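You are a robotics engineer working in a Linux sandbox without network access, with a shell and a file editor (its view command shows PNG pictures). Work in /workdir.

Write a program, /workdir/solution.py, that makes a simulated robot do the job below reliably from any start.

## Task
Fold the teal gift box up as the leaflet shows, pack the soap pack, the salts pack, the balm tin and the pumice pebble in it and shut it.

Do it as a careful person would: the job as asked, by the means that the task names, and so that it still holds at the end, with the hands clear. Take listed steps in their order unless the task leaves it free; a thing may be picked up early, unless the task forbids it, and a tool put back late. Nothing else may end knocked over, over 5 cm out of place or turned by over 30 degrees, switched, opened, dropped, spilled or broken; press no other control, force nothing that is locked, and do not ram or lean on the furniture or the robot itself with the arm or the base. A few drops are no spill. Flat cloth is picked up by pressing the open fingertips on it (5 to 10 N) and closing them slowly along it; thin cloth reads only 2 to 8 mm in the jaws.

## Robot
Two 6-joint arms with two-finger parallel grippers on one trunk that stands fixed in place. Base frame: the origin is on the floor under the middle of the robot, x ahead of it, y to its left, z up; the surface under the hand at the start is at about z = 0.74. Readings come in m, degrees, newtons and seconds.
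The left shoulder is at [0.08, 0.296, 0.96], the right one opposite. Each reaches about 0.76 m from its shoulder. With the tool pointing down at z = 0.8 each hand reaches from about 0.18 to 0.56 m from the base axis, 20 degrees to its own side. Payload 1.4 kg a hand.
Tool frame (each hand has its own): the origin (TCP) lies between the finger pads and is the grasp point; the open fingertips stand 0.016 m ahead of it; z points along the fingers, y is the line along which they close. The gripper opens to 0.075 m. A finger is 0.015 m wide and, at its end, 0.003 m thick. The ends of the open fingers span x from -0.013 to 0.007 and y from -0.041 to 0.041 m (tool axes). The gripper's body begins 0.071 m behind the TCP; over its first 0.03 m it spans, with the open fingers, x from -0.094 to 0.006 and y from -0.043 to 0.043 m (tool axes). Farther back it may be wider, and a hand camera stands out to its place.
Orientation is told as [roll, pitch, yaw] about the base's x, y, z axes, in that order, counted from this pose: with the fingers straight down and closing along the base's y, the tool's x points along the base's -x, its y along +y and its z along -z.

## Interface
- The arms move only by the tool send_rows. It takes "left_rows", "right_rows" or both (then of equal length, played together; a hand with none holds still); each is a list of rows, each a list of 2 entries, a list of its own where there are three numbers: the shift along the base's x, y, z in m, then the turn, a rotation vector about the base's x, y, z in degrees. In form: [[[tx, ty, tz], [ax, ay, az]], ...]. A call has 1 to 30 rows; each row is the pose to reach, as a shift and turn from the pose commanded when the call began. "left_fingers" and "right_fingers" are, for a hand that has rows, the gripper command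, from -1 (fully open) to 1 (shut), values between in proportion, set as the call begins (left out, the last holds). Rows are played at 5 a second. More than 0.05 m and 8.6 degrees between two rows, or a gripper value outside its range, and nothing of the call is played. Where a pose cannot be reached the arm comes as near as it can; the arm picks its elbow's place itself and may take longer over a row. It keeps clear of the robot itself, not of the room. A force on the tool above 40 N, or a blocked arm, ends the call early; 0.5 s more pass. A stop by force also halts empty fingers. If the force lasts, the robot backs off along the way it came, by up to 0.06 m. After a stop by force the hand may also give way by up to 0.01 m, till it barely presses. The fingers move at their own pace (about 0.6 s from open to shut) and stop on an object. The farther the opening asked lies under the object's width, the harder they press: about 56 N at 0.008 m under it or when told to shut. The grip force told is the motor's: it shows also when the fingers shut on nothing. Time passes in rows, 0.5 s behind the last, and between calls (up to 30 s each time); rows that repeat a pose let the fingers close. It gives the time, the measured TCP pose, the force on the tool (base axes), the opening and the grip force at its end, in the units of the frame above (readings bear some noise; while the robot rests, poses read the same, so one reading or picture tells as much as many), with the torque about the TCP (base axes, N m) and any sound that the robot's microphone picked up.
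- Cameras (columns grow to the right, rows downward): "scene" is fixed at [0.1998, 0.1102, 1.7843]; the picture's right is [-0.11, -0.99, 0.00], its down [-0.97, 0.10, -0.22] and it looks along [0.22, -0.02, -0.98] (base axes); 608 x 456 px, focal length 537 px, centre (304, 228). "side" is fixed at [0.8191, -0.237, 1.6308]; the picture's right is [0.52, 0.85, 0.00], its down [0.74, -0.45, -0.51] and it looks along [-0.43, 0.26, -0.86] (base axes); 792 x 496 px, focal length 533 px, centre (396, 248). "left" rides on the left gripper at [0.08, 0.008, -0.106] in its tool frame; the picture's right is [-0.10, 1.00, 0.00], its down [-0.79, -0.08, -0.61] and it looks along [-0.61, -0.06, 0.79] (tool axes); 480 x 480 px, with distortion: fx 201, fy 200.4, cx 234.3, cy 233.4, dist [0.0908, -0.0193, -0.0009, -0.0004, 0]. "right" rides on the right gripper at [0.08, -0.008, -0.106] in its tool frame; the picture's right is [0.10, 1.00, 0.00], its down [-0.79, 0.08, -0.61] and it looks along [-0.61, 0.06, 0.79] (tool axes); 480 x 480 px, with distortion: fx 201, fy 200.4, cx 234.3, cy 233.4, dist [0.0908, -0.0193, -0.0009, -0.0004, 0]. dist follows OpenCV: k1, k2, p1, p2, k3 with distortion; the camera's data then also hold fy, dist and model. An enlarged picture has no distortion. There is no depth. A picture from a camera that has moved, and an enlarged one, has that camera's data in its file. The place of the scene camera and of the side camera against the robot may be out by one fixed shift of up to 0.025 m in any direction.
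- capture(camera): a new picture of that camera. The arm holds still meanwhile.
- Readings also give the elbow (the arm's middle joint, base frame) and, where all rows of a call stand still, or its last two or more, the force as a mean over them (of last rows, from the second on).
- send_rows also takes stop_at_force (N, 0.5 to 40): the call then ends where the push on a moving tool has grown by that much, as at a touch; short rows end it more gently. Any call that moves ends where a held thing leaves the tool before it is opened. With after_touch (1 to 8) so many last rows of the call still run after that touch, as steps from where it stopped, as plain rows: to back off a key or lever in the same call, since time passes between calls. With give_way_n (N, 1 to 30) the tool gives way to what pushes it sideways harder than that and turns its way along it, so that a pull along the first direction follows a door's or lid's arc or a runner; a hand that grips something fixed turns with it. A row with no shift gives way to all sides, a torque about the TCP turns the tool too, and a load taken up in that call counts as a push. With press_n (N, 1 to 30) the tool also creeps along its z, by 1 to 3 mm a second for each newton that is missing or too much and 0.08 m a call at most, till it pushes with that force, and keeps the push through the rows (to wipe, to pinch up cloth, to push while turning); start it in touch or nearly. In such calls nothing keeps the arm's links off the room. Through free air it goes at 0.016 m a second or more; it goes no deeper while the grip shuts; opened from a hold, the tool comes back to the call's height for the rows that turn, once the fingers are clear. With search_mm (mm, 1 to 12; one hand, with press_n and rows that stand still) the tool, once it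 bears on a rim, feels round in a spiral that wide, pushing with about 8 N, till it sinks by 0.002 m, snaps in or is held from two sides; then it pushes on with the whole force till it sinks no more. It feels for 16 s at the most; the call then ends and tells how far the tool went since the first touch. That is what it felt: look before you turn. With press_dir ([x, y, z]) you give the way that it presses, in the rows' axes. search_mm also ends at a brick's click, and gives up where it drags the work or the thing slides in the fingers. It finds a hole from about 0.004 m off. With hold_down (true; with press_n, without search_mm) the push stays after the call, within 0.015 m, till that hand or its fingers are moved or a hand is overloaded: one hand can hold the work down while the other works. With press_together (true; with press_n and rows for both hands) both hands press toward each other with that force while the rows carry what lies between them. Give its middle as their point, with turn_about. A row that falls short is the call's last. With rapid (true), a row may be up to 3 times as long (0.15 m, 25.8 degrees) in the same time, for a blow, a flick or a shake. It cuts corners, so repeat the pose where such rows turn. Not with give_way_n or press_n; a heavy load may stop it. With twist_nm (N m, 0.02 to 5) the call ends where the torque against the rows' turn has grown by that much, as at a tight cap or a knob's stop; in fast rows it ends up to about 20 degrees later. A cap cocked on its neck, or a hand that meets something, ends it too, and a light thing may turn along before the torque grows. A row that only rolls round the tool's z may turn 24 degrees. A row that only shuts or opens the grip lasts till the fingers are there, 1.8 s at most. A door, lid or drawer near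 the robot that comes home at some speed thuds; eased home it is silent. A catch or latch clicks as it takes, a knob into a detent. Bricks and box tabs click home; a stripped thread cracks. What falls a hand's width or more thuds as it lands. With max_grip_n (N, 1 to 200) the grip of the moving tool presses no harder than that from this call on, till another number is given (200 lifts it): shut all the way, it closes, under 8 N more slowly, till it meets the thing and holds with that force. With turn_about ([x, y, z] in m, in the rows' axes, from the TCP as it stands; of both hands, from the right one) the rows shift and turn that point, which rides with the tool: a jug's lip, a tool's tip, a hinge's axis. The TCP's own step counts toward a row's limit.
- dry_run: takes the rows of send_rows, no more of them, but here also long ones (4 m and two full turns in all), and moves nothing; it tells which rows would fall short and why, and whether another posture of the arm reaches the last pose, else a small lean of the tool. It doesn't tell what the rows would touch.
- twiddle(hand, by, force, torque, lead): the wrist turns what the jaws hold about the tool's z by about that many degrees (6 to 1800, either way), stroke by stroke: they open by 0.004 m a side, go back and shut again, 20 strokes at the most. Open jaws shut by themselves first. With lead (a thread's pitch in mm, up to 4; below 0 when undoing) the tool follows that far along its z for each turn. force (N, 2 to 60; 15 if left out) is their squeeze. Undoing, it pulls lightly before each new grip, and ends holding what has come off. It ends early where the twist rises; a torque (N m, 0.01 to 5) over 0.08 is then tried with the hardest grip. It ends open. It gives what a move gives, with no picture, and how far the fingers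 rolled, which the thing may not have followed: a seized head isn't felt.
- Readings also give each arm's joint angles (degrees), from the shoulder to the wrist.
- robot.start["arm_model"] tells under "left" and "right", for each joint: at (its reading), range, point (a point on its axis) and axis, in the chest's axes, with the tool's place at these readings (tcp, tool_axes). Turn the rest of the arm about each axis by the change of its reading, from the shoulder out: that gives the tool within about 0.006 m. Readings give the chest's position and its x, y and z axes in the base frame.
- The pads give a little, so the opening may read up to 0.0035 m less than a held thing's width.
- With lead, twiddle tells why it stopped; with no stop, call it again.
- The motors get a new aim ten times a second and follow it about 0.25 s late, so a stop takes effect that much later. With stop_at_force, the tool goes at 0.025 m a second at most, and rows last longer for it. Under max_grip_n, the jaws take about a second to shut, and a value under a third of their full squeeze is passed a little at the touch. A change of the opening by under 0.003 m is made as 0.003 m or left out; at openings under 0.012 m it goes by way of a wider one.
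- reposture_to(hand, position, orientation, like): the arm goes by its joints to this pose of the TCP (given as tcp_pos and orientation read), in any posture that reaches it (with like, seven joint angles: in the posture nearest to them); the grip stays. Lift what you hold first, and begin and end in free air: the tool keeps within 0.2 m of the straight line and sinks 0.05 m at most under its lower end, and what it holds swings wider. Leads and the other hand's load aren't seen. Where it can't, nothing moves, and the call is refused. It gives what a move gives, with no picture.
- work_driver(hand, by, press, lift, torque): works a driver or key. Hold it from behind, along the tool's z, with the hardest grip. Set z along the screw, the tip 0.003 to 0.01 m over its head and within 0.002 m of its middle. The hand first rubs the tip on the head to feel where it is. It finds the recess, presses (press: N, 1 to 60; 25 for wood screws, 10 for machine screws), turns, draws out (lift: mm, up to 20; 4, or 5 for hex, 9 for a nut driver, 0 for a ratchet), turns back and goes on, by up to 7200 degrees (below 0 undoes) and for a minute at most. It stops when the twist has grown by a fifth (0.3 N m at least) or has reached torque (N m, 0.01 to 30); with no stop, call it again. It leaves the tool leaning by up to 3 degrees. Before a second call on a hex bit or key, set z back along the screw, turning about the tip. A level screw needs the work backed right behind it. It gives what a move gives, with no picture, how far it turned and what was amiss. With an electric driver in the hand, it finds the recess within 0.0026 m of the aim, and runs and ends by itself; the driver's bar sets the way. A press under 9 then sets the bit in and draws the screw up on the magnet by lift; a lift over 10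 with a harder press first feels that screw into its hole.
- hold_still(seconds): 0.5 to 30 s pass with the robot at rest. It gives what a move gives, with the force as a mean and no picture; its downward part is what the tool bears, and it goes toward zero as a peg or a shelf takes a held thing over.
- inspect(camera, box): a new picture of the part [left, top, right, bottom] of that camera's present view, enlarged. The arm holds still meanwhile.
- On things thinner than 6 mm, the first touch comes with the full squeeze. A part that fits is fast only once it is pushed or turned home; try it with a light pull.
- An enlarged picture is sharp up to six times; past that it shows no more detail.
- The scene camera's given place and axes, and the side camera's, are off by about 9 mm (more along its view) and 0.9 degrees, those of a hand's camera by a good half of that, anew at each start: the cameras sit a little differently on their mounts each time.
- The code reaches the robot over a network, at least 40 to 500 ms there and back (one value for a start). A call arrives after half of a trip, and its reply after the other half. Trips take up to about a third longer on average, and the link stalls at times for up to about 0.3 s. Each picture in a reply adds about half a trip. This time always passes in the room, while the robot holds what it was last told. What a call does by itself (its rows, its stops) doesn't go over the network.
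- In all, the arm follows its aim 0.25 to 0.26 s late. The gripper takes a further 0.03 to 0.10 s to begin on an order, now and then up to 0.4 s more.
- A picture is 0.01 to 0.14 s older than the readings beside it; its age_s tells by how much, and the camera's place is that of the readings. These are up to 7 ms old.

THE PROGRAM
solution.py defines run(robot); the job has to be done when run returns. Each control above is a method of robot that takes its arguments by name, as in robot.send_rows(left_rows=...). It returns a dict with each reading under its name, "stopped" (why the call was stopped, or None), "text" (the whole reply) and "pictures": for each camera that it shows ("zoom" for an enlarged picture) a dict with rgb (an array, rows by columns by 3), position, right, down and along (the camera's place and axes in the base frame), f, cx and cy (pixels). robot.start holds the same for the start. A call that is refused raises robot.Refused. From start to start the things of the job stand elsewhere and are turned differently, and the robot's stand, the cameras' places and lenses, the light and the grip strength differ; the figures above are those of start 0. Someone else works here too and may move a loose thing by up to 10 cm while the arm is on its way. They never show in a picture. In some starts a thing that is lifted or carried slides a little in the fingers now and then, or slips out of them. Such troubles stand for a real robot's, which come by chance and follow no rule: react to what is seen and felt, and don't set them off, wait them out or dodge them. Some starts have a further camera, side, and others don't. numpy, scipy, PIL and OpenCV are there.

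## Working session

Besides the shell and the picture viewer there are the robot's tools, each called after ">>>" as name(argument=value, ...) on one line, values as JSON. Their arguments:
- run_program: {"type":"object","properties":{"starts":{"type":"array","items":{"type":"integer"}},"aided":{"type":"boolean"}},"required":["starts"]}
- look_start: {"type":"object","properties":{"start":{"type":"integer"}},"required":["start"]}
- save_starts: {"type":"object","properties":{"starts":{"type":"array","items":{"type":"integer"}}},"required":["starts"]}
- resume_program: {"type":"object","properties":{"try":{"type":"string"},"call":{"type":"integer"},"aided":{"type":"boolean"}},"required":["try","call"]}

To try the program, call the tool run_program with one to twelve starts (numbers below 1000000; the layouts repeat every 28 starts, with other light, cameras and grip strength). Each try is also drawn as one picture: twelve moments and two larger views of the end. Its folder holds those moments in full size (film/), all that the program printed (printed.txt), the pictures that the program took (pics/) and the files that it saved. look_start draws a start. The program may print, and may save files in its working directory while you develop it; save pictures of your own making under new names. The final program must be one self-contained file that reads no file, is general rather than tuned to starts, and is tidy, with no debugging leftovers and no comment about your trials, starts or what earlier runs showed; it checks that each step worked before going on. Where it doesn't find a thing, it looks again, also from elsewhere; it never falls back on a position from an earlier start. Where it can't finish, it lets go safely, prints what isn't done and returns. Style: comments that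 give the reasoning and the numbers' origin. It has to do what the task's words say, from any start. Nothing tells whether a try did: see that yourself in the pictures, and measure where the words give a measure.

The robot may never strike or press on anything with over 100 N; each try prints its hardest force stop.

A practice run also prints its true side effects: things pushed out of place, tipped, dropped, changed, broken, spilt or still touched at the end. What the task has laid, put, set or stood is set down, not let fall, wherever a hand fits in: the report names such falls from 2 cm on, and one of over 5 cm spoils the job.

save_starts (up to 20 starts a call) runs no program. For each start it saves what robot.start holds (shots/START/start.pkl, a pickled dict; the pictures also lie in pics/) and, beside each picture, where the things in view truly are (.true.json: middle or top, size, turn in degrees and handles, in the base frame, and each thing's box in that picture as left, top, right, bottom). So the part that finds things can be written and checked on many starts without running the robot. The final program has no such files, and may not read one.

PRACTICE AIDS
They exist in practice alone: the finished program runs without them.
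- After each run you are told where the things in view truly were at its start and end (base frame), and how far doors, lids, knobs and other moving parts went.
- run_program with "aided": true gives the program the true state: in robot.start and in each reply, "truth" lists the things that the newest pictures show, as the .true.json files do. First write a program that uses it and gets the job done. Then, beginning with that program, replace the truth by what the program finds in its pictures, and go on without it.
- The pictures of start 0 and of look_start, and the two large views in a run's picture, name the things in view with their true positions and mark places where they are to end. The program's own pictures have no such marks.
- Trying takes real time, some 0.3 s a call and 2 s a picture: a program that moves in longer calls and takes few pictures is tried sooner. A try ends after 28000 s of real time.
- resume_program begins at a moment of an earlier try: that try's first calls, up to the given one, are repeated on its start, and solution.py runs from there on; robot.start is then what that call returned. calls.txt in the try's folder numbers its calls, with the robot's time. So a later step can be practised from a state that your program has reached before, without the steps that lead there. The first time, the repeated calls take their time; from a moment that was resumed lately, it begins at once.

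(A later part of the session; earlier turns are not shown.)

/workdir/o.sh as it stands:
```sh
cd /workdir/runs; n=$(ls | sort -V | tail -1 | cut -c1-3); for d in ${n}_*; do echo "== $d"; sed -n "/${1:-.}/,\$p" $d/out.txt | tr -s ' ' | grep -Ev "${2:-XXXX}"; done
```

```bash
cd /workdir && ./o.sh . holder | cut -c1-150
```

```text
== 061_start0
250 flap inner wall left c[ 0. 146.5] f[-1. -0.] lean 0 0..60 iw?/27 lf?/51 fs?/88 ffe?/87 fbe?/93 ns?/86 nfe?/92 nbe?/91
255 up w14 g0 t1 I(-2 19) wt2/0 iw23/27 fs87/88 ffe86/87 fbe94/93 ns84/86 nfe86/91 nbe92/91
256 weak 50 l p[ 2 145 36] e[ 2 -1 12] w0.0 g0 F[ 3 2 -3] B[ 4 -3 0] 
257 weak 200 l p[ 2 145 36] e[ 2 -1 12] w0.0 g0 F[ 3 2 -4] B[ 4 -3 0] 
258 weak 45 l p[ 2 145 36] e[ 2 -1 12] w0.0 g0 F[ 2 2 -3] B[ 4 -3 0] 
259 weak 200 l p[ 2 145 37] e[ 2 -2 12] w0.0 g0 F[ 2 2 -3] B[ 4 -3 0] 
259 NO grasp w0 g0 t0 I(-2 34) 
263 free B[ 5 -3 0] iw23/25 ns84/85
263 flap inner wall left c[ 0. 146.5] f[-1. -0.] lean 0 0..60 
267 down w71 g0 t-1 I(-19 0) ns84/86
268 pinch -1.5 slid 2 w56 g5 t-1 I(-17 -0) 
 >> 269 row 15 (left): lost
269 rock w28 g2 t51 I(-7 17) wt13/0 iw71/25 ffe110/87
275 up w12 g2 t-2 I(-4 3) iw62/40 fs91/91 ffe86/87
276 grasp w2 g47 t-2 I(-8 9) fw5/0 wt14/0 iw68/40
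278 over w2 g47 t60 I(-24 22) fw27/0 iw108/40 fs92/91 ffe94/87
283 free B[ 5 -2 0] fw13/0 wt5/0 iw64/86 fs91/92 ffe87/87 ns84/85 nfe86/88
284 flap lid flap right c[ 0. -312.6] f[-1. 0.] lean 0 0..40 lf50/52 fs?/92 ffe?/87 fbe?/93 nbe?/91
289 up w12 g2 t0 I(1 5) iw?/80 lf72/51 fs91/93 fbe93/93 nbe92/90
290 grasp w2 g56 t0 I(1 20) l3/-0 lf86/51 nfe86/87
292 carried [416.9 83. -7.7] to [406 85 -6] B[ 4 -3 0] iw64/80 lf86/86 nfe?/87
294 carried [406.4 84.2 -5.9] to [406 85 -6] B[ 4 -2 0] iw64/79 ns84/86 nbe92/92
298 free B[ 4 -2 0] lf51/52
302 flap inner wall left c[-15. 146.5] f[-1. -0.] lean 0 0..40 
307 up w15 g0 t-0 I(-1 6) fw5/0 lf?/53
308 grasp w2 g56 t-1 I(-4 17) fw16/0 iw66/79
309 front up l p[-18 96 64] e[ -3 4 -12] w2.2 g56 F[-11 8 -5] B[ 4 -3 0] fw80/0 wt2/0 iw30/79 ffe89/87 nfe88/87
314 rest l p[ -4 144 88] e[0 0 0] w74.4 g0 F[-9 -3 1] B[ 5 -3 0] fw42/43 iw50/51 lf?/52 fs89/90 ffe87/87 nbe92/92
315 A l p[-3 59 57] e[ 2 -6 5] w74.9 g2 F[ 8 8 -2] B[ 5 -3 0] fw90/43 ffe90/87 nfe90/88
317 B l p[-1 70 46] e[ 4 -6 10] w46.3 g48 F[3 6 1] B[ 4 -17 -1] fw63/43 wt-3/0 iw98/51 ffe87/87 nfe86/88
318 C l p[-1 69 35] e[ 4 -10 11] w46.1 g46 F[-7 5 10] B[ 4 -17 -1] fw68/43 wt5/0 iw110/51 ns86/84 nfe88/88
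319 D l p[-1 75 33] e[ 4 -10 18] w46.1 g46 F[ 1 -1 17] B[ 4 -17 -1] fw66/43 iw112/51 nfe87/88
321 sq 50 8 0 l p[ 0 77 33] e[ 5 -11 18] w46.1 g46 F[ 2 -3 18] B[ 4 -17 -1] fw64/43 iw114/51 ns89/84
322 sq 25 20 0 l p[ 0 77 29] e[ 5 -11 14] w45.8 g21 F[-1 -1 26] B[ 4 -17 -1] 
323 sq 24 28 0 l p[-5 77 23] e[ 0 -11 8] w45.8 g21 F[-1 -1 33] B[ 4 -17 -1] 
324 sq 35 20 8 l p[-2 71 29] e[ 3 -17 15] w45.6 g33 F[-4 4 28] B[ 4 -17 -1] fw70/43 fs92/90 ffe102/87 ns92/84 nfe102/88
325 sq 36 20 16 l p[-1 79 23] e[ 4 -9 11] w45.4 g30 F[-6 -1 26] B[ 4 -17 -1] nfe98/88
326 sq 50 20 0 l p[ 0 86 21] e[ 5 -2 6] w45.1 g44 F[ 2 -1 19] B[ 4 -17 -1] fw52/43 iw116/51 fs91/90 ffe88/87 ns91/84 nfe88/88
330 r5 l p[ 1 74 77] e[ 1 -13 -24] w45.4 g35 F[ 0 -4 -14] B[ 7 -10 -2] fw62/43 wt4/0 iw92/51 bw12/0 ns86/84
MARK g 331 T803
```

```bash
cd /workdir && wc -l src/*.py dev/*.py && cat b.sh o.sh
```

```text
   303 src/p1.py
   505 src/p2.py
   813 src/p3.py
    11 dev/a1.py
     7 dev/a2.py
    16 dev/a3.py
    32 dev/a4.py
    19 dev/a5.py
    11 dev/a6.py
    11 dev/a7.py
    20 dev/a8.py
    23 dev/a9.py
    22 dev/body.py
    24 dev/c1.py
    24 dev/c2.py
    25 dev/c3.py
    17 dev/c4.py
    15 dev/c5.py
    69 dev/dbg.py
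    23 dev/e1.py
    16 dev/e2.py
    20 dev/e3.py
    33 dev/e4.py
    27 dev/e5.py
    22 dev/e6.py
    17 dev/e7.py
    11 dev/e8.py
     5 dev/e9.py
    43 dev/f.py
    35 dev/flat.py
    10 dev/g1.py
    16 dev/g2.py
    10 dev/g3.py
    11 dev/i1.py
    18 dev/i2.py
    22 dev/i3.py
     9 dev/i4.py
    35 dev/kin.py
    60 dev/lib0.py
   101 dev/lib1.py
    31 dev/lib2.py
    23 dev/m1.py
    10 dev/m2.py
    16 dev/m3.py
    15 dev/m4.py
    16 dev/m5.py
    21 dev/m6.py
     7 dev/main.py
     5 dev/o.py
    11 dev/off.py
    20 dev/r1.py
     7 dev/rep.py
    12 dev/st.py
    10 dev/t1.py
    20 dev/t2.py
    40 dev/things.py
     5 dev/tr.py
    27 dev/v1.py
    18 dev/v2.py
    12 dev/w1.py
  2837 total
cd /workdir; cat src/p[0-9].py dev/dbg.py dev/${M:-main}.py > solution.py; echo "LAST=\"${L:-z}\"" >> solution.py
if [ -n "$1" ]; then echo "STATE='$(base64 -w0 runs/$1/mark_$2.pkl)'" >> solution.py; grep "MARK $2 " runs/$1/out.txt; fi
python3 -m py_compile solution.py
cd /workdir/runs; n=$(ls | sort -V | tail -1 | cut -c1-3); for d in ${n}_*; do echo "== $d"; sed -n "/${1:-.}/,\$p" $d/out.txt | tr -s ' ' | grep -Ev "${2:-XXXX}"; done
```

```bash
cd /workdir && cat src/p1.py
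```

```text
"""Fold the teal gift box, pack the four things in it and shut it.

Units are mm, degrees and newtons (torques in N m); they are changed only where the robot is spoken to.
The box frame lies on the table under the middle of the box's floor: X points to the side that is farther
from the robot, Y to the front wall, Z up.
"""
import itertools
from collections import namedtuple

import cv2
import numpy as np
from scipy.optimize import least_squares
from scipy.spatial.transform import Rotation

TABLE = 740.0
CARD = 3.0  # thickness of the blank
OPEN = 75.0  # widest opening of the jaws
TIP = np.array([0, 0, 16.0])  # poses here are those of the fingertips, which stand this far ahead of the TCP
EX, EY, EZ = np.eye(3)
DOWN = np.diag([-1.0, 1, -1])  # tool axes at roll = pitch = yaw = 0


class GiveUp(Exception):
    """The job can't be carried on."""


# ---------------------------------------------------------------------------------------------- geometry

def vec(*values):
    return np.array(values, float)


def sin(angle):
    return np.sin(np.radians(angle))


def cos(angle):
    return np.cos(np.radians(angle))


def atan2(y, x):
    return np.degrees(np.arctan2(y, x))


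def norm(v):
    return np.linalg.norm(v, axis=-1)


def unit(v):
    return v / (norm(v)[..., None] + 1e-12)


def cross(a, b):
    return a[..., [1, 2, 0]] * b[..., [2, 0, 1]] - a[..., [2, 0, 1]] * b[..., [1, 2, 0]]


def heading(angle):
    return vec(cos(angle), sin(angle), 0)


def turn(rotvec):
    return cv2.Rodrigues(np.radians(rotvec))[0]


def turn_of(matrix):
    return Rotation.from_matrix(matrix).as_rotvec(degrees=True)


def tool_axes(z, x):
    """Orientation with the fingers along z and the camera's side towards x."""
    z = unit(z)
    x = unit(x - z * (z @ x))
    return np.column_stack([x, cross(z, x), z])


# A waypoint: fingertips, tool axes, force and torque to exert, and speed as a part of the longest row.
Pose = namedtuple("Pose", "p R load pace", defaults=(np.zeros(6), 0.7))


# -------------------------------------------------------------------------------------------------- arms

def ball_row(a, b, radii, count):
    return np.column_stack([np.linspace(a, b, count), np.linspace(*np.broadcast_to(radii, 2), count)])


def gap(a, b):
    """Least distance between two sets of balls (rows of x, y, z, radius)."""
    return (norm(a[:, None, :3] - b[None, :, :3]) - a[:, None, 3] - b[None, :, 3]).min()


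# The hand as balls in tool axes, measured in pictures of it: motor, camera stalk, camera and slide rail.
PALM = np.vstack([ball_row([-44, 0, -190], [-44, 0, -115], 33, 4), ball_row([-20, 0, -140], [65, 0, -135], 8, 6),
                  [[86, 0, -133, 25]]] + [ball_row([x, -34, -92], [x, 34, -92], 13, 4) for x in (-6, -44, -82)])
# A finger is a triangular plate with a flat pad at y = 0; its edge on the camera's side is straight.
FINGER = np.vstack([ball_row([2, 1, -3], [1, 4, -26], (3, 5), 5), ball_row([-4, 1, -3], [-19, 4, -26], (3, 5), 5),
                    ball_row([-1, 6, -34], [-8, 15, -70], (7, 15), 4),
                    ball_row([-22, 6, -34], [-42, 15, -70], (7, 15), 4), [[-75, 15, -77, 13]]])

HAND_ABOVE_TIPS = np.vstack([PALM, FINGER, FINGER])[:, 2] < -50


def hand_balls(pose, width):
    finger = FINGER + [0, width / 2, 0, 0]
    balls = np.vstack([PALM, finger, finger * [1, -1, 1, 1]])
    balls[:, :3] = balls[:, :3] @ pose.R.T + pose.p
    return balls


class Arm:
    """Kinematics and state of one arm. Joints: swing, shoulder, elbow, wrist pitch, wrist lean, roll."""

    # Sizes and ranges from robot.start["arm_model"]. The elbow is kept from stretching fully, where the
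    # robot's own solver could flip it.
    UPPER, FORE, LINK, CRANK = 264.0, 252.3, 74.0, 13.76
    WRIST = vec(-44, 0, -182.3)
    LOW, HIGH = vec(-145, -87, 20, -87, -80, -117), vec(145, 117, 174, 87, 80, 117)
    # The joints act as springs (N m per radian) and stick within a band of their aim (degrees).
    STIFFNESS = vec(80, 80, 80, 10, 10, 10)
    STICKING = vec(0.42, 1.5, 0.8, 1.0, 0.85, 0.8)
    DROOP = vec(0, 0.2, 0.1, 0, 0, 0)
    # The robot keeps these balls round palm and camera off its body; dry_run tells where it begins to refuse.
    GUARD = np.array([[-41.0, 0, -75, 85], [85, 0, -127, 32]])

    def __init__(self, name, reply):
        self.name = name
        self.side = 1 if name == "left" else -1
        self.mount = vec(*reply["chest position"]) * 1000 + vec(60, 300 * self.side, 0)
        # True joint angles less the read ones, and what the arm's flexing adds; both kept up by the hand camera.
        self.offset, self.shift = np.zeros(6), np.zeros(3)
        self.pin = None  # the pose in which this arm holds the box down, if it does
        self.read(reply)
        self.restart()

    def read(self, reply):
        axes = Rotation.from_euler("xyz", reply[self.name + "_orientation"], degrees=True).as_matrix() @ DOWN
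        self.joints = self.solve(Pose(vec(*reply[self.name + "_tcp_pos"]) * 1000 + self.shift + axes @ TIP, axes))
        self.width, self.squeeze = reply[self.name + "_gripper_width"] * 1000, reply[self.name + "_gripper_force"]

    def restart(self):
        """Take the measured pose as the commanded one, as the robot does with both arms after a stop."""
        self.command = self.aim = self.joints
        self.sense = np.zeros(6)
        self.load = np.zeros(6)

    def trim(self):
        """At rest in free air, whatever the arm misses its aim by is an error in the reckoned command."""
        if self.slack(self.aim) > 3 and self.aim[2] > 35:  # not where the robot may have fallen short of the command
            self.command, self.aim = self.command + self.joints - self.aim, self.joints

    @property
    def base(self):
        return self.mount + self.shift

    @property
    def pose(self):
        return self.chain(self.joints + self.offset)[0]

    @property
    def goal(self):
        return self.chain(self.aim + self.offset)[0]._replace(load=self.load)

    def chain(self, q):
        """The tool's pose, and each joint's axis with a point on it."""
        out, across = heading(q[0]), heading(q[0] + 90)
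        points = [self.base, self.base + 20 * out]
        for length, pitch in ((self.UPPER, q[1]), (self.FORE, q[1] + q[2] - self.CRANK), (self.LINK, q[1:4].sum())):
            along = out * sin(pitch) + EZ * cos(pitch)
            points.append(points[-1] + length * along)
        x = cross(across, along)
        z = along * cos(q[4]) + across * sin(q[4])
        axes = tool_axes(z, x * cos(q[5]) + cross(z, x) * sin(q[5]))
        pose = Pose(points[-1] - axes @ self.WRIST, axes)
        return pose, np.array([EZ, across, across, across, -x, z]), np.array(points + points[-1:])

    def solve(self, pose):
        """Joint angles for a pose; out of reach, the elbow's angle falls below its range."""
        wrist = pose.p + pose.R @ self.WRIST - self.base
        swing = atan2(wrist[1], wrist[0])
        out, z = heading(swing), pose.R[:, 2]
        pitch = atan2(z @ out, z[2]) % 360
        u = vec(wrist @ out - 20, wrist[2]) - self.LINK * vec(sin(pitch), cos(pitch))
        c = (u @ u - self.UPPER ** 2 - self.FORE ** 2) / (2 * self.UPPER * self.FORE)
        bend = np.degrees(np.arccos(np.clip(c, -1, cos(4))))
        shoulder = atan2(*u) - atan2(self.FORE * sin(bend), self.UPPER + self.FORE * cos(bend))
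        x = out * cos(pitch) - EZ * sin(pitch)
        return vec(swing, shoulder, bend + self.CRANK, pitch - shoulder - bend - self.CRANK,
                   np.degrees(np.arcsin(z @ heading(swing + 90))), atan2(cross(x, pose.R[:, 0]) @ z, x @ pose.R[:, 0]))

    def slack(self, q):
        return min((q - self.LOW).min(), (self.HIGH - q).min())

    def balls(self, q, width):
        """Upper arm (the first five), forearm, wrist and hand."""
        pose, axes, points = self.chain(q)
        fore, back = turn(axes[1] * self.CRANK) @ unit(points[3] - points[2]), axes[4]
        return np.vstack([ball_row(points[1], points[2], 42, 5), ball_row(points[3] - 245 * fore, points[3], 37, 7),
                          ball_row(points[3] + 30 * back, points[4] + 40 * back, 32, 3),
                          [[*(points[4] + 70 * back), 38]], hand_balls(pose, width)])

    def present_balls(self):
        return self.balls(self.joints + self.offset, self.width)

    def clearance(self, q, width, obstacles=None):
        """Room left to the crossbar that carries the arms, and to some balls."""
        balls, pose = self.balls(q, width), self.chain(q)[0]
        guarded = np.vstack([balls[5:], np.column_stack([self.GUARD[:, :3] @ pose.R.T + pose.p, self.GUARD[:, 3]])])
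        outside = np.maximum(np.abs(guarded[:, :3] - self.shift - [0, 0, 855]) - [150, 420, 38], 0)
        room = (norm(outside) - guarded[:, 3]).min()
        return room if obstacles is None else min(room, gap(balls, obstacles) - 5)

    def comfort(self, poses, width=OPEN, obstacles=None):
        """Degrees of joint travel or mm of room, whichever is less, to spare over some poses."""
        qs = [self.solve(pose) for pose in poses]
        spare = min(self.slack(q - self.offset) for q in qs)
        if spare < 0:
            return spare
        return min(spare, *(self.clearance(q - self.offset + self.wound(q, pose.load), width, obstacles) - 10
                            for q, pose in zip(qs, poses)))

    def wound(self, q, load):
        """How far the joints' springs must be wound up for the tool to exert a load."""
        pose, axes, points = self.chain(q)
        return np.degrees((cross(axes, pose.p - points) @ load[:3] / 1000 + axes @ load[3:]) / self.STIFFNESS)

    def order(self, q, load):
        """The joint command that brings the true joints to q and makes the tool exert the load there."""
        aim = q - self.offset
        self.sense = np.clip(self.sense + (aim - self.aim) / 0.2, -1, 1)  # friction turns over within 0.4 degrees
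        self.aim, self.load = aim, load
        command = aim + self.STICKING * self.sense - self.DROOP + self.wound(q, load)
        return np.clip(command, self.LOW - [0, 0, 3, 0, 0, 0], self.HIGH)


class Motion:
    """Turns waypoints into rows."""

    ROW_MM, ROW_DEGREES = 46.0, 8.2  # a little under the limits of send_rows
    ROW_NEWTONS = 10.0

    def __init__(self, robot):
        self.robot = robot
        self.left, self.right = self.arms = [Arm(name, robot.start) for name in ("left", "right")]
        self.told = ""

    def other(self, arm):
        return self.right if arm is self.left else self.left

    def rows_between(self, a, b):
        return max(norm(b.p - a.p) / self.ROW_MM, norm(turn_of(b.R @ a.R.T)) / self.ROW_DEGREES,
                   norm(b.load - a.load) / self.ROW_NEWTONS)

    def move(self, paths, **options):
        """Straight lines through each arm's waypoints, the arms in step. False if the call was cut short."""
        last = {arm: arm.goal for arm in paths}
        tracks = {arm: [] for arm in paths}
        for i in range(max(map(len, paths.values()))):
            goals = {arm: path[min(i, len(path) - 1)] for arm, path in paths.items()}
            count = int(max(self.rows_between(last[arm], b) / b.pace for arm, b in goals.items())) + 1
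            for arm, b in goals.items():
                a = last[arm]
                swing = turn_of(b.R @ a.R.T)
                for part in np.arange(1, count + 1) / count:
                    q = arm.solve(Pose(a.p + (b.p - a.p) * part, turn(swing * part) @ a.R))
                    tracks[arm].append((q, a.load + (b.load - a.load) * part))
            last = goals
        return self.play(tracks, **options)

    def play(self, tracks, width=None, squeeze=200, wait=0):
        """Run through lists of (true joint angles, load). The jaws start for the width as the call begins."""
        commands = {arm: [arm.command] for arm in tracks}
        for i in range(max(map(len, tracks.values())) + wait):
            orders = {arm: arm.order(*track[min(i, len(track) - 1)]) for arm, track in tracks.items()}
            count = 1 + int(max(self.rows_between(arm.chain(commands[arm][-1])[0], arm.chain(q)[0])
                                for arm, q in orders.items()))
            for arm, q in orders.items():
                commands[arm] += list(np.linspace(commands[arm][-1], q, count + 1)[1:])
        self.told = ""
        for first in range(1, max(map(len, commands.values())), 30):
            call = {}
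            for arm, qs in commands.items():
                a = arm.chain(arm.command)[0]
                poses = [arm.chain(q)[0] for q in qs[first:first + 30]]
                call[arm.name + "_rows"] = [[((b.p - a.p - (b.R - a.R) @ TIP) / 1000).tolist(),
                                             turn_of(b.R @ a.R.T).tolist()] for b in poses]
                if width is not None and first == 1:
                    call[arm.name + "_fingers"] = float(np.clip(1 - 2 * width / OPEN, -1, 1))
                    call["max_grip_n"] = squeeze
            reply = self.robot.send_rows(**call)
            self.told += reply["text"]
            cut = False
            for arm in self.arms:
                arm.read(reply)
                if arm in tracks:
                    arm.command = commands[arm][first:first + 30][-1]
                if reply["stopped"] or arm.name + " hand out of reach" in reply["text"]:
                    arm.restart()
                    cut = True
            if cut:
                return False
        track_log(tracks)  #D
        return True
```

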